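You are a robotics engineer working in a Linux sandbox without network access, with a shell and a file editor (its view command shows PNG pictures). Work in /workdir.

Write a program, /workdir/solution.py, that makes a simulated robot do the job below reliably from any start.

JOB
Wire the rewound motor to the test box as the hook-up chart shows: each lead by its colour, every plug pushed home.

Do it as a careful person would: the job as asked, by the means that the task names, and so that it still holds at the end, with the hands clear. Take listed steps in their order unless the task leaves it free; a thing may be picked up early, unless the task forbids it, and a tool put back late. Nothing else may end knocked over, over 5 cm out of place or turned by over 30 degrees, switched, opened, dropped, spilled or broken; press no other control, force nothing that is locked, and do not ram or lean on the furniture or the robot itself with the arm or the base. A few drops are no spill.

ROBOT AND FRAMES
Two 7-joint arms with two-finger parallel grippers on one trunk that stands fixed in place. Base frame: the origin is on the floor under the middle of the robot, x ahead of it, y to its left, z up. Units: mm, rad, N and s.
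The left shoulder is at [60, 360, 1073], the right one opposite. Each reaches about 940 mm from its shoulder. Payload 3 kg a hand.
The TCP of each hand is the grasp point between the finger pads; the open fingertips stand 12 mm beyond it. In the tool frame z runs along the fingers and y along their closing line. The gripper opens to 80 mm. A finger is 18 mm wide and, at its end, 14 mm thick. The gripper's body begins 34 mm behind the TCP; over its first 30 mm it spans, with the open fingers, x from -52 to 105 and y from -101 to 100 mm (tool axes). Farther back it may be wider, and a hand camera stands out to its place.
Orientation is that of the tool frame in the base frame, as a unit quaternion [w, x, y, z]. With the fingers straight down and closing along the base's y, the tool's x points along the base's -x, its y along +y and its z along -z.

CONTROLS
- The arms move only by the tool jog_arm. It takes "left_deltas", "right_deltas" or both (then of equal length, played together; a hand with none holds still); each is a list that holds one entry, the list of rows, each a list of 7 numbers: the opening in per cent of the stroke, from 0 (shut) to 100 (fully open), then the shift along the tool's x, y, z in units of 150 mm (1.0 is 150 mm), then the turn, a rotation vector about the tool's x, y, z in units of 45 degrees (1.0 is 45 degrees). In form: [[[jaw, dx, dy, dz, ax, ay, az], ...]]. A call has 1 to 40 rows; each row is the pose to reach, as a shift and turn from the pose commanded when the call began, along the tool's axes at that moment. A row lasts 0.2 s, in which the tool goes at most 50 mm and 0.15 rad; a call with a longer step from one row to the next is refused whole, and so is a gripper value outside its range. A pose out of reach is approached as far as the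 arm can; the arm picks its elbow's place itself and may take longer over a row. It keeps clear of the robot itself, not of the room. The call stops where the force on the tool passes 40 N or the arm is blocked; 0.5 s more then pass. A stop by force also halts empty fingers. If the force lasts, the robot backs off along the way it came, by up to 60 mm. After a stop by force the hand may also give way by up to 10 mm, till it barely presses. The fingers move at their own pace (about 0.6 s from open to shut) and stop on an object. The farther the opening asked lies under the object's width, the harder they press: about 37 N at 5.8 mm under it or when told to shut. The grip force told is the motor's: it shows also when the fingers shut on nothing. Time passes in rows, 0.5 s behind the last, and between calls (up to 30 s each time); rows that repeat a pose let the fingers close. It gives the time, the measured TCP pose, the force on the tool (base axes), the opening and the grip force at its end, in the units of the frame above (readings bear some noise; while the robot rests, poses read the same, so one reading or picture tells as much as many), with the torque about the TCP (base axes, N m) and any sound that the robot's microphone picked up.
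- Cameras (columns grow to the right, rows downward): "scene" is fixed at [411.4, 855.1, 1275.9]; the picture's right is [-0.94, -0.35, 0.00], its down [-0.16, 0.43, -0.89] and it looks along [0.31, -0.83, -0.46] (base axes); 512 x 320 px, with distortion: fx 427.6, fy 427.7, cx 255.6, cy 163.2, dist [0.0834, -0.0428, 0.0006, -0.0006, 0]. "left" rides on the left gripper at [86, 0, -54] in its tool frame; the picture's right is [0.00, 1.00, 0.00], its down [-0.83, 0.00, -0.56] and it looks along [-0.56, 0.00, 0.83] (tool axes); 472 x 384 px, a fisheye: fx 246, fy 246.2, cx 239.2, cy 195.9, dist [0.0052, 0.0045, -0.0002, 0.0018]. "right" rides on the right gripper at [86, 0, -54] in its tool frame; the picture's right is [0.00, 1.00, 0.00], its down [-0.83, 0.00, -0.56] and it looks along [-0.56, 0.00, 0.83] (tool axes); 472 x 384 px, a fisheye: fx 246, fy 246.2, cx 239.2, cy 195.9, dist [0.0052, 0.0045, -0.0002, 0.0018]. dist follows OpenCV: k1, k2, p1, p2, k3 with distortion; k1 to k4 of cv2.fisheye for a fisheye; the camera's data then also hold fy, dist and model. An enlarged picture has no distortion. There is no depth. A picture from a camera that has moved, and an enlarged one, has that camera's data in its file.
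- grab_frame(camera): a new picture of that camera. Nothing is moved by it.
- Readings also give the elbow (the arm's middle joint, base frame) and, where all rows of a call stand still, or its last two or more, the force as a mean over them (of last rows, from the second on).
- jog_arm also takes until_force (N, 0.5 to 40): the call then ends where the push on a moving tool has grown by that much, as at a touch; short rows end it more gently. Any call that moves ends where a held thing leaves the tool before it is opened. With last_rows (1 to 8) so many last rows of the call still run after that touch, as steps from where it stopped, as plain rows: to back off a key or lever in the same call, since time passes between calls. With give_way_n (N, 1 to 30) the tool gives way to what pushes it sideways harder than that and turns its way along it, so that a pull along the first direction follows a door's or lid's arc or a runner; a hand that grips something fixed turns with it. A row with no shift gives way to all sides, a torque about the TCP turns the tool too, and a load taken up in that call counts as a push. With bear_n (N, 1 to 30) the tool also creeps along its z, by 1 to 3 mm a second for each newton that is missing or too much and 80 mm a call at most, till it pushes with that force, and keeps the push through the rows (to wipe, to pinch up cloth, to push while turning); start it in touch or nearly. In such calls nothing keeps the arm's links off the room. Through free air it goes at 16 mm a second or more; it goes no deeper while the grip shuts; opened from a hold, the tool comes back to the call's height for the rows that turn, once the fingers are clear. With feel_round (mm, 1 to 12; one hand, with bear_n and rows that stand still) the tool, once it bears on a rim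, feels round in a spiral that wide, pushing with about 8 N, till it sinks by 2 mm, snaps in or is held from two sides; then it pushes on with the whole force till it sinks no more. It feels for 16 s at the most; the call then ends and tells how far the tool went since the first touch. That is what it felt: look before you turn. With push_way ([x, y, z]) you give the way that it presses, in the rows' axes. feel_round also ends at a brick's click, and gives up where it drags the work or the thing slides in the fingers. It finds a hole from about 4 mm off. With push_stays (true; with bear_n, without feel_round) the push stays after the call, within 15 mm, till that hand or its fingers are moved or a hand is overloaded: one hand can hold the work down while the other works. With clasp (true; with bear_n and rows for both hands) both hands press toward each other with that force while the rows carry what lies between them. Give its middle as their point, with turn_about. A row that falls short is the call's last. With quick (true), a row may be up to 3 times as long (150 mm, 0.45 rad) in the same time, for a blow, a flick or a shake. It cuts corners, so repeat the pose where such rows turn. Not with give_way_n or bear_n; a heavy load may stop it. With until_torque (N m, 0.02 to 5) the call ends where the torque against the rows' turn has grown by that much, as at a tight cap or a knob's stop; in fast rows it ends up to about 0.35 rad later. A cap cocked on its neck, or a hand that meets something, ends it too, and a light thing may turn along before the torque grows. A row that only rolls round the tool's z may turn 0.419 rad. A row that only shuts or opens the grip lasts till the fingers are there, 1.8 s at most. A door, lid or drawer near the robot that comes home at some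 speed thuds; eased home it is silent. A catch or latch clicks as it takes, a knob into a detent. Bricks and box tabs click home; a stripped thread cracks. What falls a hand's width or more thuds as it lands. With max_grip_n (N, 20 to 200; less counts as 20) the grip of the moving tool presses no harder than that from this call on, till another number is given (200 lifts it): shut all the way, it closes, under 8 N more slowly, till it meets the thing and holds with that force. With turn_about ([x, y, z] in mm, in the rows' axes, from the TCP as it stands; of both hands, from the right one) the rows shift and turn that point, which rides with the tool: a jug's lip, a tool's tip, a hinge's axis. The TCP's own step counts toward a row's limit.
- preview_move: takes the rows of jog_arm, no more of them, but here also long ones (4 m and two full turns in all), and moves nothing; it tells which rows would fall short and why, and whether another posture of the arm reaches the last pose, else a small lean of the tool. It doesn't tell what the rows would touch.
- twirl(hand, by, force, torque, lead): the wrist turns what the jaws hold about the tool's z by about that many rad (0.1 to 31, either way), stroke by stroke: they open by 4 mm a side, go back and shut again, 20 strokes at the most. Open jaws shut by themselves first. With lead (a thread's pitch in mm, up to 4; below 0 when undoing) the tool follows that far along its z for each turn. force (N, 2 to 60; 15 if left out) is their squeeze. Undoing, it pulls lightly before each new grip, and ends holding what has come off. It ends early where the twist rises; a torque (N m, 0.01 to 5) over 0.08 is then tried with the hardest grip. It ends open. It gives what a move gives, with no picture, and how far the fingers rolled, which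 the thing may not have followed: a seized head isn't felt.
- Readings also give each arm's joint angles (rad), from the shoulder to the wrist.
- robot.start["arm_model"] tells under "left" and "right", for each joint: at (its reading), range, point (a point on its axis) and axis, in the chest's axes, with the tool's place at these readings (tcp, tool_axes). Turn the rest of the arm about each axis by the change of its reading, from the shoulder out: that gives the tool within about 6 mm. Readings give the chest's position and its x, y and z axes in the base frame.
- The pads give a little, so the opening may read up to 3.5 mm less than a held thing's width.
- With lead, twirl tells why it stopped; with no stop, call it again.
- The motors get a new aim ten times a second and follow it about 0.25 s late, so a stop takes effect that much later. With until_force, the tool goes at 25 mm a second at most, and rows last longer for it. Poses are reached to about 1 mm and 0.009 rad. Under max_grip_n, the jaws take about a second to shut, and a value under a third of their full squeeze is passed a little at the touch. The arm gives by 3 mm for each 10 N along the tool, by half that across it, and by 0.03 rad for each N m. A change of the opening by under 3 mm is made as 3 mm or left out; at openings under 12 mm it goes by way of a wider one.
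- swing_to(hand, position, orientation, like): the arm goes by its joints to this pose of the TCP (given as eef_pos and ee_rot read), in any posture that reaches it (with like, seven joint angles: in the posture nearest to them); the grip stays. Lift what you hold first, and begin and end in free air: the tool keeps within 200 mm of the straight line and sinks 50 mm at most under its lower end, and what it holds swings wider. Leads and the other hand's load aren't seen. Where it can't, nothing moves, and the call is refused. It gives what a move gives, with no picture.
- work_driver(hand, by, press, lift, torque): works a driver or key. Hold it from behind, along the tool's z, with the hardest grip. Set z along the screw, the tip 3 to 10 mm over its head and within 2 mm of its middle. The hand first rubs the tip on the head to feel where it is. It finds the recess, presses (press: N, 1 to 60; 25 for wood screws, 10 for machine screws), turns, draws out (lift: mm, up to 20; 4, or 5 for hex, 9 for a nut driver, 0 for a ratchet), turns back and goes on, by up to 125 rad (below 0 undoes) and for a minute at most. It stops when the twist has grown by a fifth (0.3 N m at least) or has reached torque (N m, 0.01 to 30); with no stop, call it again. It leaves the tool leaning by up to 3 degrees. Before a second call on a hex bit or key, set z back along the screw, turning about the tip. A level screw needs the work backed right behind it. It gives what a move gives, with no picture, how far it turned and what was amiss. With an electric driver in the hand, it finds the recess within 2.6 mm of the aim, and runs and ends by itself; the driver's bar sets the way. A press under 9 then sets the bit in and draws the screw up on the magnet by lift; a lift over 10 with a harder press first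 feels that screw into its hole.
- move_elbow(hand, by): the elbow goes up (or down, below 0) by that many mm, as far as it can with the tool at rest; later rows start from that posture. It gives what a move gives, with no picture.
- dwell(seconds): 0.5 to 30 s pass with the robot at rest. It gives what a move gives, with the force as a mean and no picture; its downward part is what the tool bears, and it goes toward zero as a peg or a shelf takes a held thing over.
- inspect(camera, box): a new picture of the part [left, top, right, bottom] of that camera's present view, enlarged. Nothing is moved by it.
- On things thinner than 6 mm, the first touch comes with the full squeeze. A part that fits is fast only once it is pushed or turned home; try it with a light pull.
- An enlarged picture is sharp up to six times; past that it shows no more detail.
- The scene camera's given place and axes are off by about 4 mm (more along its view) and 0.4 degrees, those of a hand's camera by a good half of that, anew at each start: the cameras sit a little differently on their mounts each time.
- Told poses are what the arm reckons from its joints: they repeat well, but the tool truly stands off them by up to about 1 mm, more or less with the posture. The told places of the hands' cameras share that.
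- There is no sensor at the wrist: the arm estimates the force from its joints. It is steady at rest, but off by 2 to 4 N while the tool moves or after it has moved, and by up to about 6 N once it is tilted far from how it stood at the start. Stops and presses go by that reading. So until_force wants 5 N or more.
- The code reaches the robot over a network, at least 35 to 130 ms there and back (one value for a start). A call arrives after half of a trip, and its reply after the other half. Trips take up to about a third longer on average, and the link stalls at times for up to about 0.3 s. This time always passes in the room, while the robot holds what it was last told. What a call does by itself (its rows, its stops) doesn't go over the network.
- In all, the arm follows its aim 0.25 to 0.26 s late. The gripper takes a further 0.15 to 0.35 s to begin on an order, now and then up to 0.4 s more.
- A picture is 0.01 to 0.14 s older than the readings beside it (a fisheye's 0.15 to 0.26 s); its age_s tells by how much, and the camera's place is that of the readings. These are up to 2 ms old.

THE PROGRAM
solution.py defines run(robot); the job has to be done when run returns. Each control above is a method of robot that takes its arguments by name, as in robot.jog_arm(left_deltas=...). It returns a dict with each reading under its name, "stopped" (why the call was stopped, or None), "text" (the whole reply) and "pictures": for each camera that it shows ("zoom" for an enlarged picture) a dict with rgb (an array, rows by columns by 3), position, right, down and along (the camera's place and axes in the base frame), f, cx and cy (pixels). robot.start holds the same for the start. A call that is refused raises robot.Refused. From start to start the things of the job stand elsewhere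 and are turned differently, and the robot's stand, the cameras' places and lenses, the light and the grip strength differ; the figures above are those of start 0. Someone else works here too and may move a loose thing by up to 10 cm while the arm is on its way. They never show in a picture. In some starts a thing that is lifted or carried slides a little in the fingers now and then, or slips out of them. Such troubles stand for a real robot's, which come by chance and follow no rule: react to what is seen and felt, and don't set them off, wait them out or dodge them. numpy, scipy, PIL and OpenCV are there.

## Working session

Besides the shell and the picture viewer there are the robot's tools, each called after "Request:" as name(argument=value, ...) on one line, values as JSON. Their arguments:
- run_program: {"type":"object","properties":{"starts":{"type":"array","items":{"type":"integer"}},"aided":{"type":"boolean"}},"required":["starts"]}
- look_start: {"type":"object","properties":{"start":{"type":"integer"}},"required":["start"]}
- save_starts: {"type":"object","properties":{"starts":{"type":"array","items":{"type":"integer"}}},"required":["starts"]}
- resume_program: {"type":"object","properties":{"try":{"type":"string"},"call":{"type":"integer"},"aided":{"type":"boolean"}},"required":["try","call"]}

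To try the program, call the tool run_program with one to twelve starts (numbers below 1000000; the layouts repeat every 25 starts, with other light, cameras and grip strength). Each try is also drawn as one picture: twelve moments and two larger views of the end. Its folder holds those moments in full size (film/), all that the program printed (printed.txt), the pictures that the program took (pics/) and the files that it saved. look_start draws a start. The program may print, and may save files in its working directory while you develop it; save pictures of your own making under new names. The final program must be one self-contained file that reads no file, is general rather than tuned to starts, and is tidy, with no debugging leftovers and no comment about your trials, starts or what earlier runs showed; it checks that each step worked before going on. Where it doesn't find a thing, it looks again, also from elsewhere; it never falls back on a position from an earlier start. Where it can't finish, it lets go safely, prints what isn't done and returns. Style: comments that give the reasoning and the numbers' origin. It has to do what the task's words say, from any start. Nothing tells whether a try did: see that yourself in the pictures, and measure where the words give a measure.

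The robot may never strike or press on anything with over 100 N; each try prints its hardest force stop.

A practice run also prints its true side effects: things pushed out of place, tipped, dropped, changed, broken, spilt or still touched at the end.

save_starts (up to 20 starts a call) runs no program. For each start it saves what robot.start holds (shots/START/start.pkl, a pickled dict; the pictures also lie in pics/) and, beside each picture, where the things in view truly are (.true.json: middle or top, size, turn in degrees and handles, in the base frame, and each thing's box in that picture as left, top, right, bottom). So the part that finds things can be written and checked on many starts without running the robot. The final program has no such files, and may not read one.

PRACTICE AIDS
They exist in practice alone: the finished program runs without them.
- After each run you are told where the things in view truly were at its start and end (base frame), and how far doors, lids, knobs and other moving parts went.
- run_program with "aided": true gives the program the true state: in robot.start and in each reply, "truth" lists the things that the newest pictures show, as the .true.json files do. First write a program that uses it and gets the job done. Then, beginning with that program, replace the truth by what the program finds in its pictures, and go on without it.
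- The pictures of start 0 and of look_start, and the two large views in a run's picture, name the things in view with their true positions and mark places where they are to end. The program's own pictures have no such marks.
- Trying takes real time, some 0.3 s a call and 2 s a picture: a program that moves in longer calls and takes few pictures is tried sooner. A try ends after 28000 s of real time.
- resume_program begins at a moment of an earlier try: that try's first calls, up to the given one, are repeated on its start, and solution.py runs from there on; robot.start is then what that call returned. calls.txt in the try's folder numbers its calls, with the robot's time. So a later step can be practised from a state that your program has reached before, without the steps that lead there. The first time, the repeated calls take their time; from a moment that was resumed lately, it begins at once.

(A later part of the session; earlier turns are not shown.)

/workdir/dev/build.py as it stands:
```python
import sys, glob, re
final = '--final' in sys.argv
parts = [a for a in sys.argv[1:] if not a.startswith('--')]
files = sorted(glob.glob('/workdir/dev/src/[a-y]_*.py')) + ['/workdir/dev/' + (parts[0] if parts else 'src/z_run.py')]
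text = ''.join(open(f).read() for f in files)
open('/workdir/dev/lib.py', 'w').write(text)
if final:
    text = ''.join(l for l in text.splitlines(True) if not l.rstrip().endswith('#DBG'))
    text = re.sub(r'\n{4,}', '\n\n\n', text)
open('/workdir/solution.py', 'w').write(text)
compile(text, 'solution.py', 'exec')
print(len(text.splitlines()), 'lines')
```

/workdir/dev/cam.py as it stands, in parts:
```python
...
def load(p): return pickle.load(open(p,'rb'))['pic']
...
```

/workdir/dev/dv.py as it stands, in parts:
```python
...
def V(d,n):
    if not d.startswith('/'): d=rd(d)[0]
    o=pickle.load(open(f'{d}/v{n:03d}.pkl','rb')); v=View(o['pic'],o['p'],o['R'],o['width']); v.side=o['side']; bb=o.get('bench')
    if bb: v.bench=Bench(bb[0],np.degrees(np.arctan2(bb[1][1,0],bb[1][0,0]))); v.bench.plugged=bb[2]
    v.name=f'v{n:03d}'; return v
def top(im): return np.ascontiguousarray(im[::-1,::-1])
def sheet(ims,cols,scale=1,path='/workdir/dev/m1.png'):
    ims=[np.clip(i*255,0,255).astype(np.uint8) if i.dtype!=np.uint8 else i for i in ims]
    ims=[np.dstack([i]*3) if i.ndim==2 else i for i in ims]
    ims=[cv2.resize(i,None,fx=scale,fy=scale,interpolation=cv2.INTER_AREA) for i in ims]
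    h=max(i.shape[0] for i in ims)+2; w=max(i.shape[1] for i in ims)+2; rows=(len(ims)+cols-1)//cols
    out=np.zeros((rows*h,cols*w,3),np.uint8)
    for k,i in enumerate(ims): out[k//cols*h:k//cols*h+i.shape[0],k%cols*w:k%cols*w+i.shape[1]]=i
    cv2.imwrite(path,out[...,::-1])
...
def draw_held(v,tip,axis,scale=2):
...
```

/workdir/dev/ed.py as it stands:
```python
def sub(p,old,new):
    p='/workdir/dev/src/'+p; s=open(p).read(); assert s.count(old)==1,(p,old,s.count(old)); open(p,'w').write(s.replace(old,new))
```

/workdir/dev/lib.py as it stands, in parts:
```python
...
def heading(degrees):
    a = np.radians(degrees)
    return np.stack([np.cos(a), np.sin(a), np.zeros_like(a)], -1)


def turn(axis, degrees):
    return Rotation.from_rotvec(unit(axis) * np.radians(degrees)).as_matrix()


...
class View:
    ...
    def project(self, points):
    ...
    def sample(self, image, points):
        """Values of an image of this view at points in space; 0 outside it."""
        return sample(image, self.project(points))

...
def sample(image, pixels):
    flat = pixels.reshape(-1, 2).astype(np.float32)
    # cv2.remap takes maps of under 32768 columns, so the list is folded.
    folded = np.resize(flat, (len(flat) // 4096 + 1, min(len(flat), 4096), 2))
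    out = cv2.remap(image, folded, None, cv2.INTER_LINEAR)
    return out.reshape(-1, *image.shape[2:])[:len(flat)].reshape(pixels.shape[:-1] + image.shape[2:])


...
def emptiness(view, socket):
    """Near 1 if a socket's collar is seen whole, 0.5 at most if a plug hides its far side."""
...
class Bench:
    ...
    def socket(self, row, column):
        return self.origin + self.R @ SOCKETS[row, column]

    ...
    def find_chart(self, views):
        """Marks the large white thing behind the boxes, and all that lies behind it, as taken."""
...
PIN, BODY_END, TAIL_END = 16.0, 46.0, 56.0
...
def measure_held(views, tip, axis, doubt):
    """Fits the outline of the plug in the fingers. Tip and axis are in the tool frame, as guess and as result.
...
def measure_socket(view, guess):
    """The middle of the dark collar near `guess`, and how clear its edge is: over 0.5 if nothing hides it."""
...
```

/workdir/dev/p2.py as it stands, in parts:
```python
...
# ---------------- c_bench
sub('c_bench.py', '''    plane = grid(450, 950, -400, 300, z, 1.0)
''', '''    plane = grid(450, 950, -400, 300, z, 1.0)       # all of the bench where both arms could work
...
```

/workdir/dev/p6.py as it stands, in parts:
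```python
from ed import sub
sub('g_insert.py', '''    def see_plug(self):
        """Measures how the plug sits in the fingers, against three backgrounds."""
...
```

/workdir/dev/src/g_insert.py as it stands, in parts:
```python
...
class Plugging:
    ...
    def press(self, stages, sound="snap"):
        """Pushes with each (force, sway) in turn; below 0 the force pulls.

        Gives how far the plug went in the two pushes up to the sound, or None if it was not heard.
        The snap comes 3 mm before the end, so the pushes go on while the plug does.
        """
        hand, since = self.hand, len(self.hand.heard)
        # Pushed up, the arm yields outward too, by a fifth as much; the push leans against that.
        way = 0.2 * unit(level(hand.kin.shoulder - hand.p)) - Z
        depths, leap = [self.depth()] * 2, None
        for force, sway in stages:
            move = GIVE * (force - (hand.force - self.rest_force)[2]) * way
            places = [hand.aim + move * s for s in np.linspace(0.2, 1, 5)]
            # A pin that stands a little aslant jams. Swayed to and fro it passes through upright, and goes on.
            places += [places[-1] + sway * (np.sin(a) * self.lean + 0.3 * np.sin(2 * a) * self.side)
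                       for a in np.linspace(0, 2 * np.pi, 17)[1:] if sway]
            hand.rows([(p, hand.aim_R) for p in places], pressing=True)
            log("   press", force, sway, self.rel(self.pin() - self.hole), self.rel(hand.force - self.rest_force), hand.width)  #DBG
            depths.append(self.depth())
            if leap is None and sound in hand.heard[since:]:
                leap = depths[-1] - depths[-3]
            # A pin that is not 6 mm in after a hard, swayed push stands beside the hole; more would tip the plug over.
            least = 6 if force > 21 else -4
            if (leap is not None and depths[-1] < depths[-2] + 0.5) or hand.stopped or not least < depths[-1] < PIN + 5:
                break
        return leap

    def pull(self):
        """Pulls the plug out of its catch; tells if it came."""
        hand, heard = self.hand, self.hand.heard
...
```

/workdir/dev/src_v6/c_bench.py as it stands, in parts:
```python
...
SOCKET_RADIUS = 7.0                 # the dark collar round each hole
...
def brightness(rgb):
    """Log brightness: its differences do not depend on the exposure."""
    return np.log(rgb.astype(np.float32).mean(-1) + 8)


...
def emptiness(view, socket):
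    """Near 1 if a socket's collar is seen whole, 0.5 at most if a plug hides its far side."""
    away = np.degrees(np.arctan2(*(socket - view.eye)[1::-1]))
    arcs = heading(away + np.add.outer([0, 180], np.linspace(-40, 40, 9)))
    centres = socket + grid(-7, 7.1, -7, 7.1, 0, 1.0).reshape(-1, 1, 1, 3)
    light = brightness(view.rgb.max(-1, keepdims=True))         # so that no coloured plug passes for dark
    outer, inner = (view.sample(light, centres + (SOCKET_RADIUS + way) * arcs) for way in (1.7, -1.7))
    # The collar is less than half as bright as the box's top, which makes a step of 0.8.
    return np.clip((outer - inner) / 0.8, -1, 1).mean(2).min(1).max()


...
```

```bash
cd /workdir/dev && W=200 ./lg2.sh 045_start84 | head -120
```

```text
[6] black 1 False | s [<[733 -303 724] yaw 86 s 0.87>, <[777 -306 724] yaw 84 s 0.80>] | pick right <black [733 -303 724] yaw 86 s 0.87> <grip 44 skew 0 open 26> | rest <black [755 -303 724] yaw -124 
[15] black 0 False | s [<[762 -305 724] yaw -133 s 0.81>] | ready right (<black [762 -305 724] yaw -133 s 0.81>, <grip -90 skew 0 open 26>) | 
[17] yellow 1 False | s [<[731 150 724] yaw -97 s 0.88>, <[773 146 724] yaw -90 s 0.86>] | move to <yellow [635 277 724] yaw 90 s 1.00> | pick left <yellow [773 146 724] yaw -90 s 0.86> <grip -90 skew
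[21] yellow 1 False | s [<[642 280 724] yaw 87 s 0.92>, <[720 142 724] yaw -31 s 0.90>] | pick right <yellow [642 280 724] yaw 87 s 0.92> <grip 44 skew -15 open 31> | rest <yellow [710 -327 724] yaw -
    [40] ! With the yellow lead, the plug did not go into its socket; looking again. (misses 27, clear ['0.64', '0.62', '0.62']) 
[40] yellow 1 False | s [] | s [] | s [] | s [] | s [] | s [<[633 300 724] yaw 90 s 0.99>, <[742 21 724] yaw -62 s 0.87>] | pick right <yellow [633 300 724] yaw 90 s 0.99> <grip 44 skew -30 open 38> |
[59] yellow 0 False | s [<[800 -318 724] yaw -112 s 0.81>] | 
    [61] ! lay again yellow 
    [61] ! heard: pop rest <yellow [739 -339 724] yaw -128 s 1.00> way -108 low 14.0 | IN right clear 0.76 misses 0 press 22 err [0.96 0.12 -16.31] leap 6.15 reach 43.3 | 
[66] yellow 0 False | s [<[764 -320 724] yaw -130 s 0.82>] | ready right (<yellow [764 -320 724] yaw -130 s 0.82>, <grip -90 skew 0 open 26>) | 
[68] yellow 0 True | s [<[763 -321 724] yaw -129 s 0.84>] | pick right <yellow [763 -321 724] yaw -129 s 0.84> <grip -90 skew 0 open 26> | 
    [72] ! With the yellow lead, the fingers did not close on the yellow lead alone; looking again. 
[72] yellow 0 True | s [<[763 -321 724] yaw -130 s 0.82>] | pick right <yellow [763 -321 724] yaw -130 s 0.82> <grip -90 skew -15 open 31> | 
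    [76] ! With the yellow lead, the fingers did not close on the yellow lead alone; looking again. 
[76] yellow 0 True | s [<[764 -318 724] yaw -140 s 0.86>] | move to <yellow [669 -302 724] yaw -128 s 1.00> | pick right <yellow [764 -318 724] yaw -140 s 0.86> <grip 90 skew 0 open 21> | 
[80] yellow 0 True | s [<[715 -285 724] yaw -153 s 0.84>] | pick right <yellow [715 -285 724] yaw -153 s 0.84> <grip -90 skew 0 open 26> | IN right clear 0.63 misses 0 press 20 err [-0.58 -0.11 -15.85
[89] black 0 True | s [<[782 -287 724] yaw -135 s 0.81>] | pick right <black [782 -287 724] yaw -135 s 0.81> <grip -90 skew 0 open 26> | IN right clear 0.6 misses 0 press 24 err [-0.84 -0.01 -16.59] l
[98] red 1 False | s [<[621 112 724] yaw -106 s 0.97>, <[660 90 724] yaw -108 s 0.96>] | pick left <red [621 112 724] yaw -106 s 0.97> <grip 44 skew 0 open 26> | rest <red [747 113 724] yaw 132 s 1.00
[107] red 0 False | s [<[737 110 724] yaw 133 s 0.93>] | ready left (<red [737 110 724] yaw 133 s 0.93>, <grip -90 skew 0 open 26>) | 
[109] white 1 False | s [<[822 -312 724] yaw 79 s 0.96>, <[863 -318 724] yaw 79 s 0.94>] | pick right <white [822 -312 724] yaw 79 s 0.96> <grip 44 skew 0 open 26> | rest <white [769 -325 724] yaw -12
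[118] white 0 False | s [<[792 -290 724] yaw -129 s 0.92>] | ready right (<white [792 -290 724] yaw -129 s 0.92>, <grip -90 skew -15 open 31>) | 
[120] green 1 False | s [<[826 113 724] yaw -76 s 0.88>, <[868 123 724] yaw -74 s 0.85>] | pick left <green [826 113 724] yaw -76 s 0.88> <grip 44 skew 0 open 26> | rest <green [794 146 724] yaw 116 s
[129] green 0 False | s [<[790 151 724] yaw 109 s 0.93>] | ready left (<green [790 151 724] yaw 109 s 0.93>, <grip -90 skew 30 open 38>) | 
[131] blue 1 False | s [<[616 -318 724] yaw 123 s 0.92>, <[659 -292 724] yaw 124 s 0.92>] | pick right <blue [616 -318 724] yaw 123 s 0.92> <grip 44 skew 0 open 26> | rest <blue [794 -351 724] yaw -11
[140] blue 0 False | s [<[789 -324 724] yaw -117 s 0.92>] | move to <blue [698 -368 724] yaw -124 s 1.00> | pick right <blue [789 -324 724] yaw -117 s 0.92> <grip 90 skew 0 open 26> | 
[144] blue 0 False | s [<[694 -363 724] yaw -120 s 0.94>] | ready right (<blue [694 -363 724] yaw -120 s 0.94>, <grip -90 skew -15 open 31>) | 
[146] blue 0 True | s [<[694 -363 724] yaw -120 s 0.93>] | pick right <blue [694 -363 724] yaw -120 s 0.93> <grip -90 skew -15 open 31> | IN right clear 0.54 misses 0 press 27 err [-0.25 -0.2 -20.23] 
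[155] green 0 True | s [<[790 151 724] yaw 109 s 0.93>] | pick left <green [790 151 724] yaw 109 s 0.93> <grip -90 skew 30 open 38> | IN left clear 0.63 misses 0 press 22 err [-0.69 -0.15 -16.64] leap
[164] white 0 True | s [<[794 -287 724] yaw -136 s 0.94>] | pick right <white [794 -287 724] yaw -136 s 0.94> <grip -90 skew 0 open 26> | IN right clear 0.63 misses 0 press 22 err [-1.26 -0.11 -16.29]
[173] red 0 True | s [<[737 108 724] yaw 133 s 0.93>] | pick left <red [737 108 724] yaw 133 s 0.93> <grip -90 skew 0 open 26> | IN left clear 0.58 misses 0 press 24 err [-1.35 0.26 -16.87] leap 4.87 
    [184] ! check [0.32 0.24 0.21 0.22 0.12 0.12 0.21 0.16 0.21 0.31 0.05 0.23] [0.19 0.17 0.22 0.16 0.12 0.13 0.22 0.13 0.28 0.11 0.48 0.21] [0, 0] All twelve plugs have snapped home. | 
    [184] ! DONE 12 [[1, 1, 1, 1, 1, 1], [1, 1, 1, 1, 1, 1]] 1873.2 1874.1 
```

```bash
cd /workdir/dev && cat > t26.py <<'E'
import glob,re,numpy as np
num=lambda s:[float(x) for x in re.findall(r'-?\d+\.?\d*',s)]
seqs=[]
for f in sorted(glob.glob('../runs/0[34]*/printed.txt')):
    cur=None; reach=None
    for l in open(f):
        s=l.strip()
        if s.startswith('hole touch'): reach=num(s)[-1]
        if s.startswith('steepen'): cur=dict(f=f[8:20],d=[],F=[],snap=None,st=[],reach=reach,steep=num(s)[0])
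        elif cur is not None and s.startswith('heard: snap') and cur['snap'] is None: cur['snap']=len(cur['d'])
        elif cur is not None and s.startswith('press'):
            v=num(s)
            if len(v)>=8: cur['d'].append(-v[4]); cur['F'].append(v[7]); cur['st'].append(v[0])
        elif cur is not None and s.startswith('DATA'):
            cur['row']=int(s.split()[2]); seqs.append(cur); cur=None
print(len(seqs))
pre=np.array([c['d'][c['snap']-1] for c in seqs if c['snap']])
print('before snap',np.percentile(pre,[0,5,50,90,95,99,100]))
at=np.array([c['d'][c['snap']] for c in seqs if c['snap'] is not None])
print('at snap',np.percentile(at,[0,5,50,90,95,99,100]))
for c in seqs:
    k=c['snap']
    if k is None or (k and c['d'][k-1]>15) or c['d'][-1]>19.5:
        print(c['f'],c['row'],'reach',c['reach'],'steep',c['steep'],' '.join(('*' if i==k else '')+f"{d:.1f}/{F:.0f}" for i,(d,F) in enumerate(zip(c['d'],c['F']))))
E
python3 t26.py
```

```text
247
before snap [ 8.18   10.8615 11.98   13.87   14.2355 14.8199 15.55  ]
at snap [13.96   14.62   15.96   16.747  17.1285 18.0237 20.33  ]
032_start31/ 1 reach 45.6 steep 9.42 8.2/11 8.3/16 13.7/13 15.6/18 *20.3/16
032_start32/ 1 reach 41.0 steep 9.32 3.6/15 3.6/18 3.6/19 3.6/22 3.6/26 3.5/24 3.7/27
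032_start32/ 1 reach 41.7 steep 0.0 3.6/15 3.6/18 3.6/19 3.7/22 3.8/24 3.8/23 4.1/27
038_start56/ 1 reach 43.8 steep 9.26 6.9/13 7.0/18 7.0/21 12.1/14 15.5/18 *17.6/21 18.4/26 18.6/28
038_start59/ 1 reach 40.7 steep 16.69 4.7/13 4.6/18 4.8/21 5.5/20 6.6/20 9.3/23 14.0/18 28.6/2
045_start57/ 1 reach 44.8 steep 9.26 10.9/11 12.7/14 *15.6/15 18.2/18 20.1/19 29.1/13
045_start57/ 0 reach 41.2 steep 0.0 10.2/10 12.3/16 *15.7/14 17.3/21 19.4/18 23.7/18
045_start57/ 0 reach 42.1 steep 0.0 11.0/12 13.2/15 *15.9/17 17.2/19 20.0/18 26.0/20
045_start57/ 1 reach 47.1 steep 9.33 9.9/11 11.5/16 12.3/17 *17.5/14 21.0/19 22.6/23
045_start57/ 1 reach 44.8 steep 9.16 10.2/10 11.4/15 *16.3/13 17.3/18 19.1/21 20.4/25 24.8/19
045_start57/ 0 reach 40.4 steep 0.0 11.1/12 12.2/16 *16.1/14 17.8/20 20.1/20 25.6/8
045_start57/ 0 reach 43.2 steep 0.0 12.4/10 *15.9/14 16.5/18 18.4/21 20.3/18 25.2/20
045_start57/ 0 reach 40.2 steep 0.0 10.4/10 12.1/18 *15.6/14 17.9/20 19.9/17 26.4/-6
045_start57/ 0 reach 40.5 steep 0.0 10.4/11 12.8/15 *15.7/13 18.8/20 21.4/20
045_start60/ 0 reach 41.7 steep 0.0 10.7/11 13.8/12 *16.0/18 17.2/20 19.2/21 22.6/20
045_start60/ 1 reach 47.0 steep 9.12 6.2/12 6.3/17 9.4/17 13.8/16 *18.2/14 19.9/22 21.1/23
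045_start60/ 0 reach 41.0 steep 0.0 11.0/12 12.0/17 *15.8/12 18.1/21 19.7/22 23.1/18
045_start60/ 0 reach 43.3 steep 0.0 10.8/13 11.3/18 14.4/15 *16.5/19 18.9/18 23.9/18
045_start84/ 1 reach 45.4 steep 9.78 10.7/10 11.8/15 *16.2/12 17.1/19 18.4/22 19.4/23 20.1/24 20.6/27 21.2/26
045_start84/ 1 reach 43.5 steep 8.87 10.1/11 11.1/16 *14.2/13 16.0/19 17.0/22 18.5/23 23.5/17
045_start84/ 1 reach 46.0 steep 9.32 8.1/11 8.1/17 12.6/15 *16.7/13 19.4/19 20.1/22 21.1/26
045_start84/ 0 reach 36.4 steep 12.0 10.6/10 11.3/20 11.6/18 *15.7/13 17.6/24 18.7/24 20.1/24 20.2/26
```

```bash
cd /workdir/dev && awk '/picture 24 /,/picture 41 /' ../runs/045_start84/printed.txt | grep -v "picture\|stopped" | cut -c1-170; cat sh.py; cat dv.py | head -60
```

```text
   close <yellow [641.4 280.9 724.3] yaw 86 dip -0 s 0.98>
   close <yellow [641.8 280.9 724.3] yaw 86 dip -0 s 0.98>
   gripped 10.9 z -0.06 [ 0.87  1.42 -0.05  0.82  1.2   0.34  1.73]
   prior [21.18 -0.   36.48] [0.69 0.   0.72]
   rest <yellow [ 710.2 -327.4  724.3] yaw -136 dip -0 s 1.00> way -116.0 low 14.0
   trailed [-0.46  0.76  1.32] [ 0.22  0.9   0.25  1.7   0.72 -0.26 -0.81]
   held [ 1.87 -2.15  2.79  1.62 -0.15  0.  ] q 5.84 tip [25.21 -2.24 35.16]
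   socket [-0.21  0.2   0.79] clear 0.64
   held [-0.31  0.01 -0.42 -0.05  0.03 -0.  ] q 6.04 tip [24.67 -2.22 35.26]
   hole touch [-1.05  0.03 -0.54] tip moved [-0.46 -0.01  0.3 ] tilt [ 0.03 -0.   -1.  ] reach 42.8
    miss [-0.01  0.02 -0.05] [ 0.71 -1.62  7.5 ]
    miss [-0.61 -0.66  0.04] [ 1.19 -1.15  7.5 ]
    miss [ 1.43  0.1  -0.46] [ 1.76 -1.03  8.6 ]
    miss [-0.68  0.72 -0.26] [ 1.16 -0.61  7.5 ]
    miss [ 0.79 -0.64 -0.46] [ 0.22 -0.6   7.4 ]
    miss [-0.54 -1.14 -0.46] [ 1.53 -1.69  7.9 ]
    miss [ 1.15  0.4  -0.56] [1.42 0.14 8.6 ]
    miss [-2.46 -0.27 -0.56] [-0.2  -0.88  6.5 ]
    miss [ 2.42  0.09 -0.76] [-0.38  0.13  8.4 ]
   held [ 0.1   0.09  1.17  0.15 -0.06 -0.  ] q 5.83 tip [25.63 -2.15 34.43]
   socket [-0.17  0.07  0.95] clear 0.62
   held [ 0.09 -0.03 -0.29  0.03 -0.21 -0.  ] q 5.65 tip [25.51 -2.31 34.69]
   hole touch [-2.1   0.03 -1.78] tip moved [-0.27  0.17 -0.1 ] tilt [ 0.04  0.   -1.  ] reach 41.9
    miss [-1.04 -0.72  0.07] [1.24 0.84 8.  ]
    miss [-1.61 -0.52  0.07] [1.53 1.38 7.7 ]
    miss [-0.13 -0.82 -0.13] [2.19 0.52 7.6 ]
    miss [-1.67  0.76 -0.32] [1.18 0.65 6.5 ]
    miss [-0.56 -1.55 -0.32] [0.27 1.39 7.9 ]
    miss [-2.2  -1.41 -1.02] [0.13 0.69 6.2 ]
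    miss [-0.24  0.38 -0.93] [1.97 1.44 5.3 ]
    miss [-3.38 -0.44 -1.03] [ 0.76 -0.26  6.6 ]
    miss [ 1.05 -0.49 -1.13] [1.81 0.65 5.6 ]
   held [-0.16 -0.28 -0.71  0.58 -0.13 -0.  ] q 5.54 tip [25.16 -2.68 34.82]
   socket [-0.15  0.1   0.83] clear 0.62
   held [-0.06  0.43  0.11 -0.02  0.05 -0.  ] q 5.01 tip [25.18 -2.21 34.72]
   hole touch [-2.1   0.05 -2.46] tip moved [ 0.08 -0.47  0.06] tilt [ 0.03 -0.   -1.  ] reach 40.8
    miss [-0.93 -0.27 -0.22] [-0.35  0.22  7.7 ]
    miss [-1.97 -0.23 -0.52] [0.7 0.5 6.8]
    miss [ 0.61 -0.39 -0.92] [ 0.02 -1.17  7.9 ]
    miss [-0.93  1.02 -1.24] [ 1.71 -0.27  4.4 ]
    miss [ 0.3  -0.88 -1.35] [ 2.37 -0.5   6.  ]
    miss [-0.75 -1.47 -1.45] [1.28 1.88 6.  ]
    miss [ 0.7   0.89 -1.65] [0.7  0.18 6.2 ]
    miss [-2.88  0.19 -1.72] [-0.9  -1.07  5.3 ]
    miss [ 2.64 -0.52 -1.55] [1.62 0.71 7.3 ]
With the yellow lead, the plug did not go into its socket; looking again.
===== yellow 1 False
from dv import *
import sys
ims=[]; run=None
for a in sys.argv[3:]:
    if '_' in a: run=a; continue
    n=int(a); im=top(V(run,n).rgb); cv2.putText(im,str(n),(8,34),0,1.1,(255,0,255),2); ims.append(im)
sheet(ims,int(sys.argv[1]),float(sys.argv[2]))
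from lib import *
import glob
def rd(run):
    return sorted(glob.glob(f'/workdir/runs/{run}*'))
def V(d,n):
    if not d.startswith('/'): d=rd(d)[0]
    o=pickle.load(open(f'{d}/v{n:03d}.pkl','rb')); v=View(o['pic'],o['p'],o['R'],o['width']); v.side=o['side']; bb=o.get('bench')
    if bb: v.bench=Bench(bb[0],np.degrees(np.arctan2(bb[1][1,0],bb[1][0,0]))); v.bench.plugged=bb[2]
    v.name=f'v{n:03d}'; return v
def top(im): return np.ascontiguousarray(im[::-1,::-1])
def sheet(ims,cols,scale=1,path='/workdir/dev/m1.png'):
    ims=[np.clip(i*255,0,255).astype(np.uint8) if i.dtype!=np.uint8 else i for i in ims]
    ims=[np.dstack([i]*3) if i.ndim==2 else i for i in ims]
    ims=[cv2.resize(i,None,fx=scale,fy=scale,interpolation=cv2.INTER_AREA) for i in ims]
    h=max(i.shape[0] for i in ims)+2; w=max(i.shape[1] for i in ims)+2; rows=(len(ims)+cols-1)//cols
    out=np.zeros((rows*h,cols*w,3),np.uint8)
    for k,i in enumerate(ims): out[k//cols*h:k//cols*h+i.shape[0],k%cols*w:k%cols*w+i.shape[1]]=i
    cv2.imwrite(path,out[...,::-1])
import json
def truth(layout):
    seen={}
    for f in glob.glob(f'/workdir/shots/{layout}/pics/*.true.json'):
        for t in json.load(open(f))['things']:
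            if t['name'].endswith('plug'): seen[tuple(t['centre'])]=t['name'].split()[0]
    return [(c,np.array(p)) for p,c in seen.items()]
def draw_held(v,tip,axis,scale=2):
    eye=(v.eye-v.p)@v.R; toward=unit((eye-tip)-axis*((eye-tip)@axis)); w=np.cross(axis,toward)
    im=cv2.resize(v.rgb,None,fx=scale,fy=scale,interpolation=cv2.INTER_CUBIC)
    im=(255*(im/255.)**0.7).astype(np.uint8)
    for part,c in zip(outline((tip-eye)@axis,(eye-tip)@toward),((255,0,0),(0,255,0))):
        P=tip-part[:,:1]*axis+part[:,1:2]*w+part[:,2:3]*toward
        for u in (v.project(v.p+P@v.R.T)+0.5)*scale-0.5: cv2.circle(im,(int(round(u[0])),int(round(u[1]))),1,c,-1)
    return im
```

```bash
cd /workdir/dev && python3 - <<'E'
from dv import *
r='045_start84'
ims=[]
for n in (28,29,30,35):
    v=V(r,n)
    if n==28: im=draw_held(v,np.array([25.21,-2.24,35.16]),turn(Y,45.6)@Z,1)
    else: im=v.rgb
    im=top(im); cv2.putText(im,str(n),(8,34),0,1.1,(255,0,255),2); ims.append(im); print(v.rgb.shape)
sheet(ims,2,0.9)
E
```

```text
(472, 472, 3)
(472, 472, 3)
(472, 472, 3)
(472, 472, 3)
```

View /workdir/dev/m1.png

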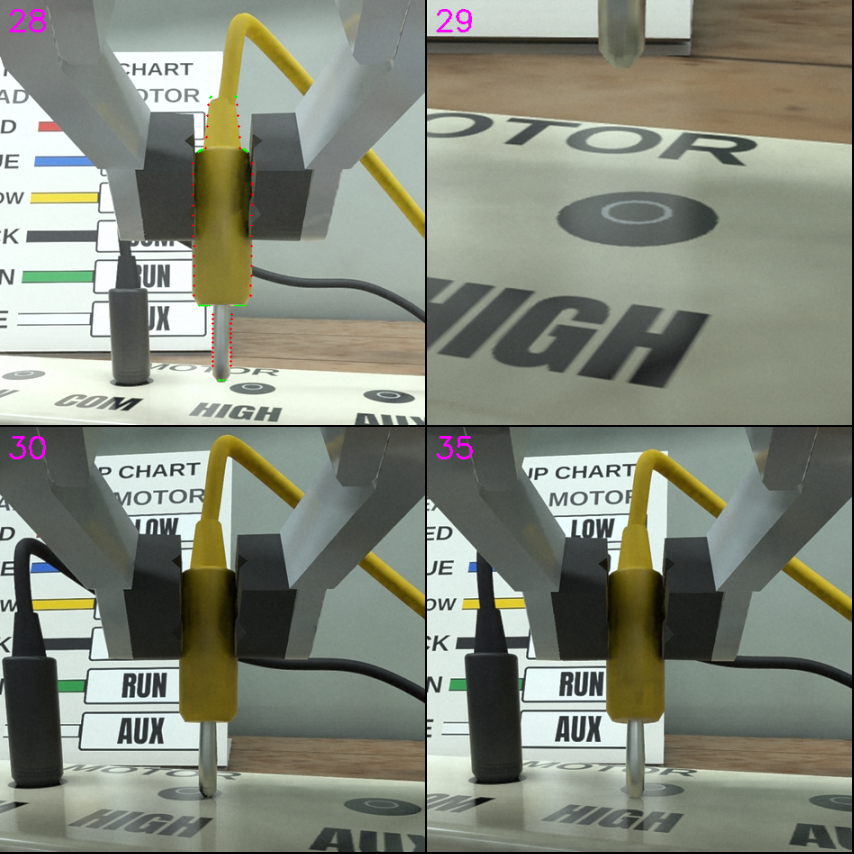

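```bash
cd /workdir/dev && awk '/picture 26 /,/picture 41 /' ../runs/045_start84/printed.txt | grep "picture\|stopped" | cut -c1-70; python3 - <<'E'
from dv import *
r='045_start84'
ims=[]
v=V(r,29); s=v.bench.socket(1,3); h,c=measure_socket(v,s); print(s,h,c,v.eye,v.p)
for n in (28,30,33,35,38,40):
    v=V(r,n)
    u=v.project(h); print(n,v.p,u)
    k=4
    M=np.array([[k,0,240-k*u[0]],[0,k,120-k*u[1]]],float)
    im=cv2.warpAffine(v.rgb,M,(480,300),flags=cv2.INTER_CUBIC)
    for q in v.project(h+7*heading(np.arange(0,360,30.))): cv2.circle(im,tuple(int(x) for x in M@[*q,1]),1,(255,0,0),-1)
    im=top(im); cv2.putText(im,str(n),(8,34),0,1.1,(255,0,255),2); ims.append(im)
sheet(ims,2,0.9)
E
```

```text
   picture 26 right t 282.0
   picture 27 right t 284.6
   picture 28 right t 286.6
   picture 29 right t 289.7
   stopped right [ 805.8 -126.4  801.1] stopped in row 15 (right hand)
   picture 30 right t 294.6
   picture 31 right t 322.0
   picture 32 right t 323.8
   picture 33 right t 325.9
   picture 34 right t 328.7
   stopped right [ 803.5 -118.7  800.2] stopped in row 15 (right hand)
   picture 35 right t 333.4
   picture 36 right t 361.1
   picture 37 right t 362.8
   picture 38 right t 365.0
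   picture 39 right t 369.6
   stopped right [ 805.7 -127.4  799.1] stopped in row 15 (right hand)
   picture 40 right t 374.5
   picture 41 right t 432.9
[ 810.15 -122.44  758.3 ] [ 810.41 -122.56  759.09] 0.6426231265068054 [ 708.1 -154.3  797.7] [ 803.9 -121.8  815.9]
28 [ 758.5 -123.3  815.6] [193.23  43.24]
30 [ 805.8 -126.4  801.1] [260.71  64.95]
33 [ 787.3 -123.7  815.8] [231.13  18.57]
35 [ 803.5 -118.7  800.2] [220.42  70.8 ]
38 [ 790.6 -118.8  817. ] [212.87  12.09]
40 [ 805.7 -127.4  799.1] [265.85  76.55]
```

View /workdir/dev/m1.png

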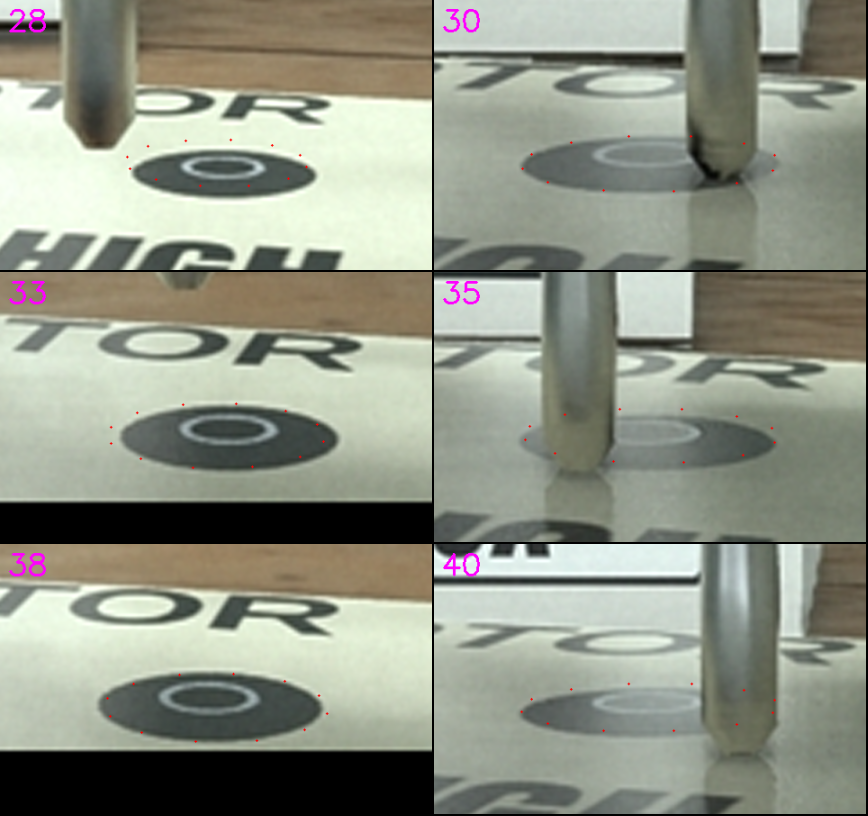

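```bash
cd /workdir/dev && python3 - <<'E'
from dv import *
r='045_start84'
for ns in ((26,27,28),(31,32,33),(36,37,38)):
    vs=[V(r,n) for n in ns]
    print(ns)
    for ang in (38,41,44,47,50,53,56,60):
        ax=turn(Y,ang)@Z
        mid=np.array([25.21,-2.24,35.16])-36*(turn(Y,45.6)@Z)
        print(ang,end=' ')
        measure_held(vs,mid+36*ax,ax,(3.5,1.2,2.5,0.1,1.0))
E
grep -n "" ../runs/045_start84/calls.txt | sed -n 120,150p | cut -c1-120; cat e14.py
```

```text
(26, 27, 28)
38    held [-0.14  0.06 -0.86 -0.    0.09  0.  ] q 5.36 tip [20.89 -2.15 38.76]
41    held [-0.11 -0.01 -0.93  0.01 -0.09  0.  ] q 5.55 tip [22.34 -2.33 37.67]
44    held [-0.07  0.06 -0.54  0.   -0.22  0.  ] q 5.89 tip [24.07 -2.33 36.19]
47    held [ 0.02  0.07  0.22 -0.   -0.08  0.  ] q 6.26 tip [25.98 -2.22 34.38]
50    held [-0.08  0.05 -0.43  0.    0.1   0.  ] q 6.32 tip [26.72 -2.14 33.39]
53    held [-0.16  0.03 -0.11 -0.    0.16 -0.  ] q 6.27 tip [28.04 -2.1  31.63]
56    held [-0.21  0.06 -0.03 -0.    0.15 -0.  ] q 6.16 tip [29.15 -2.09 30.01]
60    held [-0.17  0.06  0.37 -0.    0.23 -0.  ] q 5.9 tip [30.7  -2.03 27.57]
(31, 32, 33)
38    held [-0.35  0.27  0.39  0.   -0.62 -0.  ] q 5.59 tip [21.75 -2.35 37.82]
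41    held [-0.32  0.29  0.42 -0.   -0.55 -0.  ] q 5.7 tip [23.21 -2.29 36.62]
44    held [-0.25  0.18  0.46  0.   -0.24 -0.  ] q 5.77 tip [24.65 -2.2  35.37]
47    held [-0.15  0.18  0.74 -0.   -0.11 -0.  ] q 5.82 tip [26.21 -2.12 33.88]
50    held [-0.14  0.23  0.57  0.   -0.11 -0.  ] q 5.81 tip [27.33 -2.07 32.59]
53    held [-0.24  0.2   0.47 -0.   -0.04 -0.  ] q 5.85 tip [28.33 -2.05 31.13]
56    held [-0.29  0.2   0.33  0.    0.01  0.  ] q 5.92 tip [29.28 -2.03 29.67]
60    held [-0.2   0.21  0.77  0.    0.    0.  ] q 6.04 tip [30.87 -2.01 27.21]
(36, 37, 38)
38    held [-0.29 -0.08 -0.74  0.   -0.7   0.  ] q 5.26 tip [20.9  -2.78 38.56]
41    held [-0.32 -0.07 -0.69  0.   -0.69  0.  ] q 5.35 tip [22.38 -2.76 37.34]
44    held [-0.27 -0.08 -0.18  0.   -0.62 -0.  ] q 5.46 tip [24.19 -2.71 35.79]
47    held [-0.27 -0.14 -0.18  0.   -0.44 -0.  ] q 5.54 tip [25.51 -2.66 34.47]
50    held [-0.34 -0.14 -0.27  0.   -0.3   0.  ] q 5.55 tip [26.64 -2.58 33.09]
53    held [-0.48 -0.12 -0.63  0.   -0.23  0.  ] q 5.64 tip [27.48 -2.52 31.84]
56    held [-0.5  -0.12 -0.32  0.   -0.14  0.  ] q 5.83 tip [28.74 -2.46 30.09]
60    held [-0.42 -0.11  0.19  0.   -0.03  0.  ] q 5.93 tip [30.4  -2.37 27.6 ]
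120:120 240.5 s inspect
121:121 241.6 s jog_arm
122:122 243.8 s jog_arm
123:123 245.8 s jog_arm
124:124 254.5 s jog_arm
125:125 261.7 s jog_arm
126:126 262.6 s jog_arm
127:127 264.7 s swing_to
128:128 267.7 s swing_to
129:129 269.8 s swing_to
130:130 274.6 s jog_arm
131:131 279.0 s jog_arm
132:132 282.0 s jog_arm
133:133 282.1 s inspect
134:134 283.0 s jog_arm
135:135 283.8 s jog_arm
136:136 284.6 s jog_arm
137:137 284.7 s inspect
138:138 285.8 s jog_arm
139:139 286.6 s jog_arm
140:140 286.7 s inspect
141:141 288.3 s jog_arm
142:142 289.7 s jog_arm
143:143 289.9 s inspect
144:144 290.9 s jog_arm
145:145 294.6 s jog_arm
146:146 294.7 s inspect
147:147 296.1 s jog_arm
148:148 298.7 s jog_arm
149:149 301.3 s jog_arm
150:150 303.9 s jog_arm


def run(robot):
    job = Job(robot)
    job.survey()
    job.check()
```

```bash
cd /workdir/dev && cat >> t26.py <<'E'
print('----')
cs=[];gv=[]
for c in seqs:
    k=c['snap']
    if k is None: continue
    cc=10; F=3; L=[]
    for st,Fk in zip(c['st'],c['F']):
        cc+=0.62*(st-F); F=Fk; L.append(cc)
    cs.append((L[k],c['st'][k],c['f'],c['row']))
print(np.percentile([c[0] for c in cs],[50,90,95,99,100]))
print(sorted(cs)[-12:])
from collections import Counter
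print(Counter(c[1] for c in cs))
E
python3 t26.py | sed -n '/----/,$p'
```

```text
----
[24.508   28.724   30.6181  32.79802 33.746  ]
[(30.708000000000002, 24.0, '041_start28/', 1), (30.77, 24.0, '038_start28/', 1), (30.832, 26.0, '035_start36/', 1), (30.894000000000005, 26.0, '038_start28/', 1), (31.514, 26.0, '032_start34/', 1), (31.637999999999998, 24.0, '032_start36/', 1), (32.01, 26.0, '032_start36/', 1), (32.196, 26.0, '030_start33/', 1), (32.692, 26.0, '035_start36/', 1), (32.878, 24.0, '032_start31/', 1), (33.498000000000005, 26.0, '038_start56/', 1), (33.745999999999995, 26.0, '035_start36/', 1)]
Counter({20.0: 91, 18.0: 67, 22.0: 56, 24.0: 21, 26.0: 9})
```

```bash
cd /workdir/dev && python3 - <<'E'
from ed import sub
sub('g_insert.py','''            if leap is None and sound in hand.heard[since:]:
                leap = depths[-1] - depths[-3]
            # A pin that is not 6 mm in after a hard, swayed push stands beside the hole; more would tip the plug over.
            least = 6 if force > 21 else -4
            if (leap is not None and depths[-1] < depths[-2] + 0.5) or hand.stopped or not least < depths[-1] < PIN + 5:
                break
''','''            # A pin that is not 6 mm in after a hard, swayed push stands beside the hole; more would tip the plug over.
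            # Past the pin's length it is the pads that slide, and the hand would come down on the bench.
            least, most = 6 if force > 21 else -4, PIN + 0.5
            if leap is None and sound in hand.heard[since:]:
                leap, most = depths[-1] - depths[-3], PIN + 3
            if (leap is not None and depths[-1] < depths[-2] + 0.5) or hand.stopped or not least < depths[-1] < most:
                break
''')
E
python3 build.py; python3 - <<'E'
from dv import *
ims=[]
for r,ns in (('045_start57',(142,143)),('045_start60',(141,142)),('045_start84',(183,184))):
  for n in ns:
    v=V(r,n); h=v.bench.socket(1,2)
    u=v.project(h); print(n,v.eye-h,u,emptiness(v,h))
    k=5
    M=np.array([[k,0,150-k*u[0]],[0,k,110-k*u[1]]],float)
    im=cv2.warpAffine(v.rgb,M,(300,300),flags=cv2.INTER_CUBIC)
    for q in v.project(h+7*heading(np.arange(0,360,30.))): cv2.circle(im,tuple(int(x) for x in M@[*q,1]),1,(255,0,0),-1)
    im=top(im); cv2.putText(im,str(n),(8,34),0,1.1,(255,0,255),2); ims.append(im)
sheet(ims,3,1)
E
```

```text
1608 lines
142 [-226.17   12.49  280.8 ] [225.11 318.24] 0.76105475
143 [-290.87  -51.61  281.1 ] [272.63 354.64] 0.3100633
141 [-226.75  -51.44  282.8 ] [278.33 318.38] 0.84176695
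142 [-290.45   10.96  282.5 ] [228.83 354.78] 0.47065863
183 [-225.76   12.84  281.4 ] [225.51 318.3 ] 0.21084163
184 [-290.66  -51.26  280.6 ] [273.01 355.65] 0.28084454
```

View /workdir/dev/m1.png

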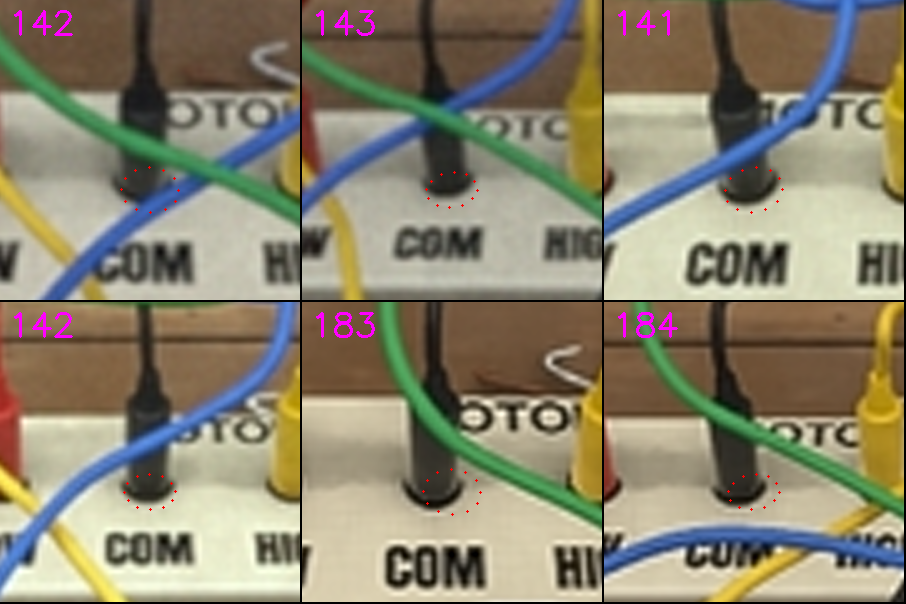

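```bash
cd /workdir/dev && python3 - <<'E'
from ed import sub
sub('c_bench.py','''    light = brightness(view.rgb.max(-1, keepdims=True))         # so that no coloured plug passes for dark
    outer, inner = (view.sample(light, centres + (SOCKET_RADIUS + way) * arcs) for way in (1.7, -1.7))
''','''    # The box's top is light in every channel and the collar dark in every one; a coloured lead passes for neither.
    outer, inner = (view.sample(brightness(channel(view.rgb, -1, keepdims=True)), centres + (SOCKET_RADIUS + way) * arcs)
                    for channel, way in ((np.min, 1.7), (np.max, -1.7)))
''')
E
python3 build.py; ls ../runs | tail -12; python3 - <<'E'
from dv import *
import os
for d in sorted(glob.glob('/workdir/runs/04[45]*')):
  N=len(glob.glob(d+'/v*.pkl'))
  for n in (N-1,N):
    v=V(d,n); print(d[-12:],np.array([emptiness(v,v.bench.socket(r,c)) for r in (0,1) for c in range(6)]))
E
```

```text
1609 lines
038_start59
038_start61
039_start28
040_start59
041_start28
042_start59
043_start28
044_start59
045_start55
045_start57
045_start60
045_start84
/044_start59 [1. 1. 1. 1. 1. 1. 1. 1. 1. 1. 1. 1.]
/044_start59 [1. 1. 1. 1. 1. 1. 1. 1. 1. 1. 1. 1.]
/045_start55 [ 0.03 -0.07 -0.05  0.04 -0.05  0.27 -0.11 -0.3  -0.03 -0.15  0.22 -0.09]
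/045_start55 [-0.05 -0.14 -0.09  0.07 -0.05  0.16 -0.13 -0.24 -0.07 -0.27 -0.07 -0.07]
/045_start57 [ 0.01 -0.1  -0.12  0.08 -0.13  0.04 -0.14 -0.42  0.03 -0.37 -0.   -0.14]
/045_start57 [-0.1  -0.21 -0.12 -0.   -0.18  0.01 -0.19 -0.35  0.19 -0.37  0.34 -0.18]
/045_start60 [ 0.06  0.12  0.05  0.11 -0.11  0.11 -0.2  -0.24 -0.01 -0.41 -0.07 -0.13]
/045_start60 [-0.07 -0.2  -0.2   0.08 -0.08  0.09 -0.19 -0.39  0.14 -0.37  0.17 -0.16]
/045_start84 [ 0.15  0.17  0.    0.18 -0.01  0.09 -0.19 -0.23 -0.06 -0.31 -0.24 -0.16]
/045_start84 [ 0.04  0.05  0.07  0.13 -0.01  0.08 -0.19 -0.26  0.03 -0.45  0.32 -0.23]
```

```bash
cd /workdir/dev && python3 - <<'E'
from dv import *
ims=[top(V('045_start57',1).rgb),top(V('045_start57',2).rgb),top(V('045_start57',142).rgb),cv2.imread('/workdir/start0/pics/000_scene.png')[...,::-1]]
sheet(ims,2,1)
E
ls ../shots | tr '\n' ' '
```

```text
0 1 10 11 2 3 4 5 6 7 8 9 
```

View /workdir/dev/m1.png

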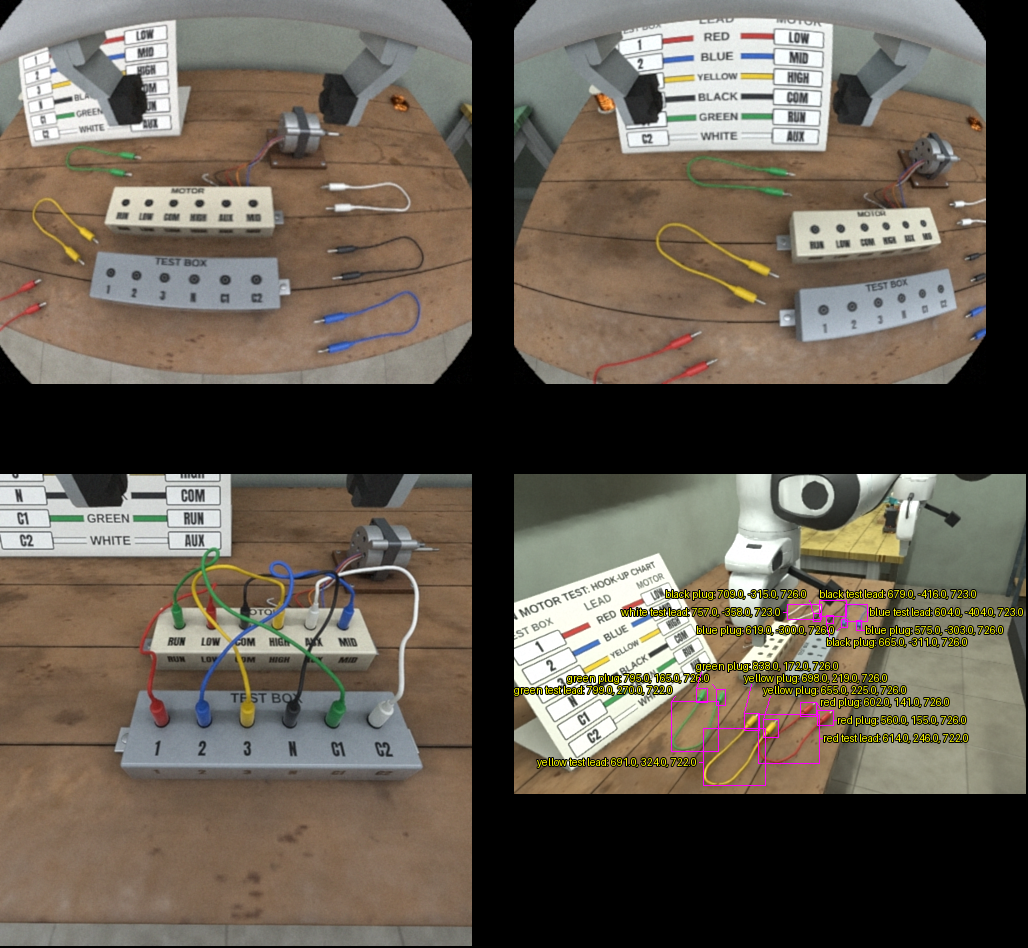

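```bash
cd /workdir/dev && cp -r src src_v7 && python3 - <<'E'
from dv import *
seen=set()
for d in sorted(glob.glob('/workdir/runs/0[234]*'),reverse=True):
    s=int(d.split('start')[1])%25
    if s in seen or not glob.glob(d+'/v020.pkl'): continue
    try:
        a,b=V(d,1),V(d,2)
        if b.side!='left' or b.fisheye is None: continue
        a.bench=b.bench; B=b.bench; B.find_chart([a,b])
    except Exception as e: continue
    seen.add(s)
    P=B.map[B.chart<0]
    front=P[P[:,0]<P[:,0].min()+60]
    print(s,B.origin,'foot x',P[:,0].min()-B.origin[0],'y',front[:,1].min()-B.origin[1],front[:,1].max()-B.origin[1],'mean',P.mean(0)-B.origin)
names=set()
for f in glob.glob('/workdir/shots/*/pics/*.true.json'):
    for t in json.load(open(f))['things']: names.add(t['name'])
print(names)
E
```

```text
9 [ 695.2  -102.14  758.3 ] foot x 252.0 y 187.99999999999994 507.99999999999994 mean [376.12 316.35 -40.  ]
10 [ 647.46 -149.11  758.6 ] foot x 356.0 y -95.99999999999994 360.00000000000006 mean [410.41 140.3  -40.  ]
7 [645.57  -1.68 758.7 ] foot x 300.0 y 19.999999999999986 528.0 mean [382.52 280.94 -40.  ]
5 [ 648.99 -100.17  758.9 ] foot x 280.0 y -43.999999999999986 264.0 mean [387.73  74.34 -40.  ]
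11 [ 698.95 -100.08  758.8 ] foot x 252.0 y 39.99999999999994 279.99999999999994 mean [379.37 101.23 -40.  ]
6 [647.89   1.38 758.8 ] foot x 316.0 y -3.999999999999986 488.0 mean [388.87 246.66 -40.  ]
3 [643.11  -2.46 758.7 ] foot x 204.0 y -52.00000000000004 423.99999999999994 mean [347.5 206.4 -40. ]
0 [648.96 -50.22 758.6 ] foot x 228.0 y 60.000000000000036 472.00000000000006 mean [361.85 289.79 -40.  ]
8 [ 696.42 -101.32  758.9 ] foot x 240.0 y -87.99999999999997 384.0 mean [355.4  151.11 -40.  ]
4 [692.97   0.24 758.4 ] foot x 244.0 y -44.0 208.0 mean [374.62 156.56 -40.  ]
2 [648.64  -2.01 758.8 ] foot x 332.0 y -200.0 264.0 mean [400.34  37.52 -40.  ]
1 [ 696.88 -149.42  758.8 ] foot x 343.9999999999999 y -76.00000000000006 383.99999999999994 mean [403.06 149.43 -40.  ]
{'white test lead', 'blue plug', 'red plug', 'red test lead', 'blue test lead', 'yellow plug', 'black plug', 'green test lead', 'green plug', 'black test lead', 'yellow test lead'}
```

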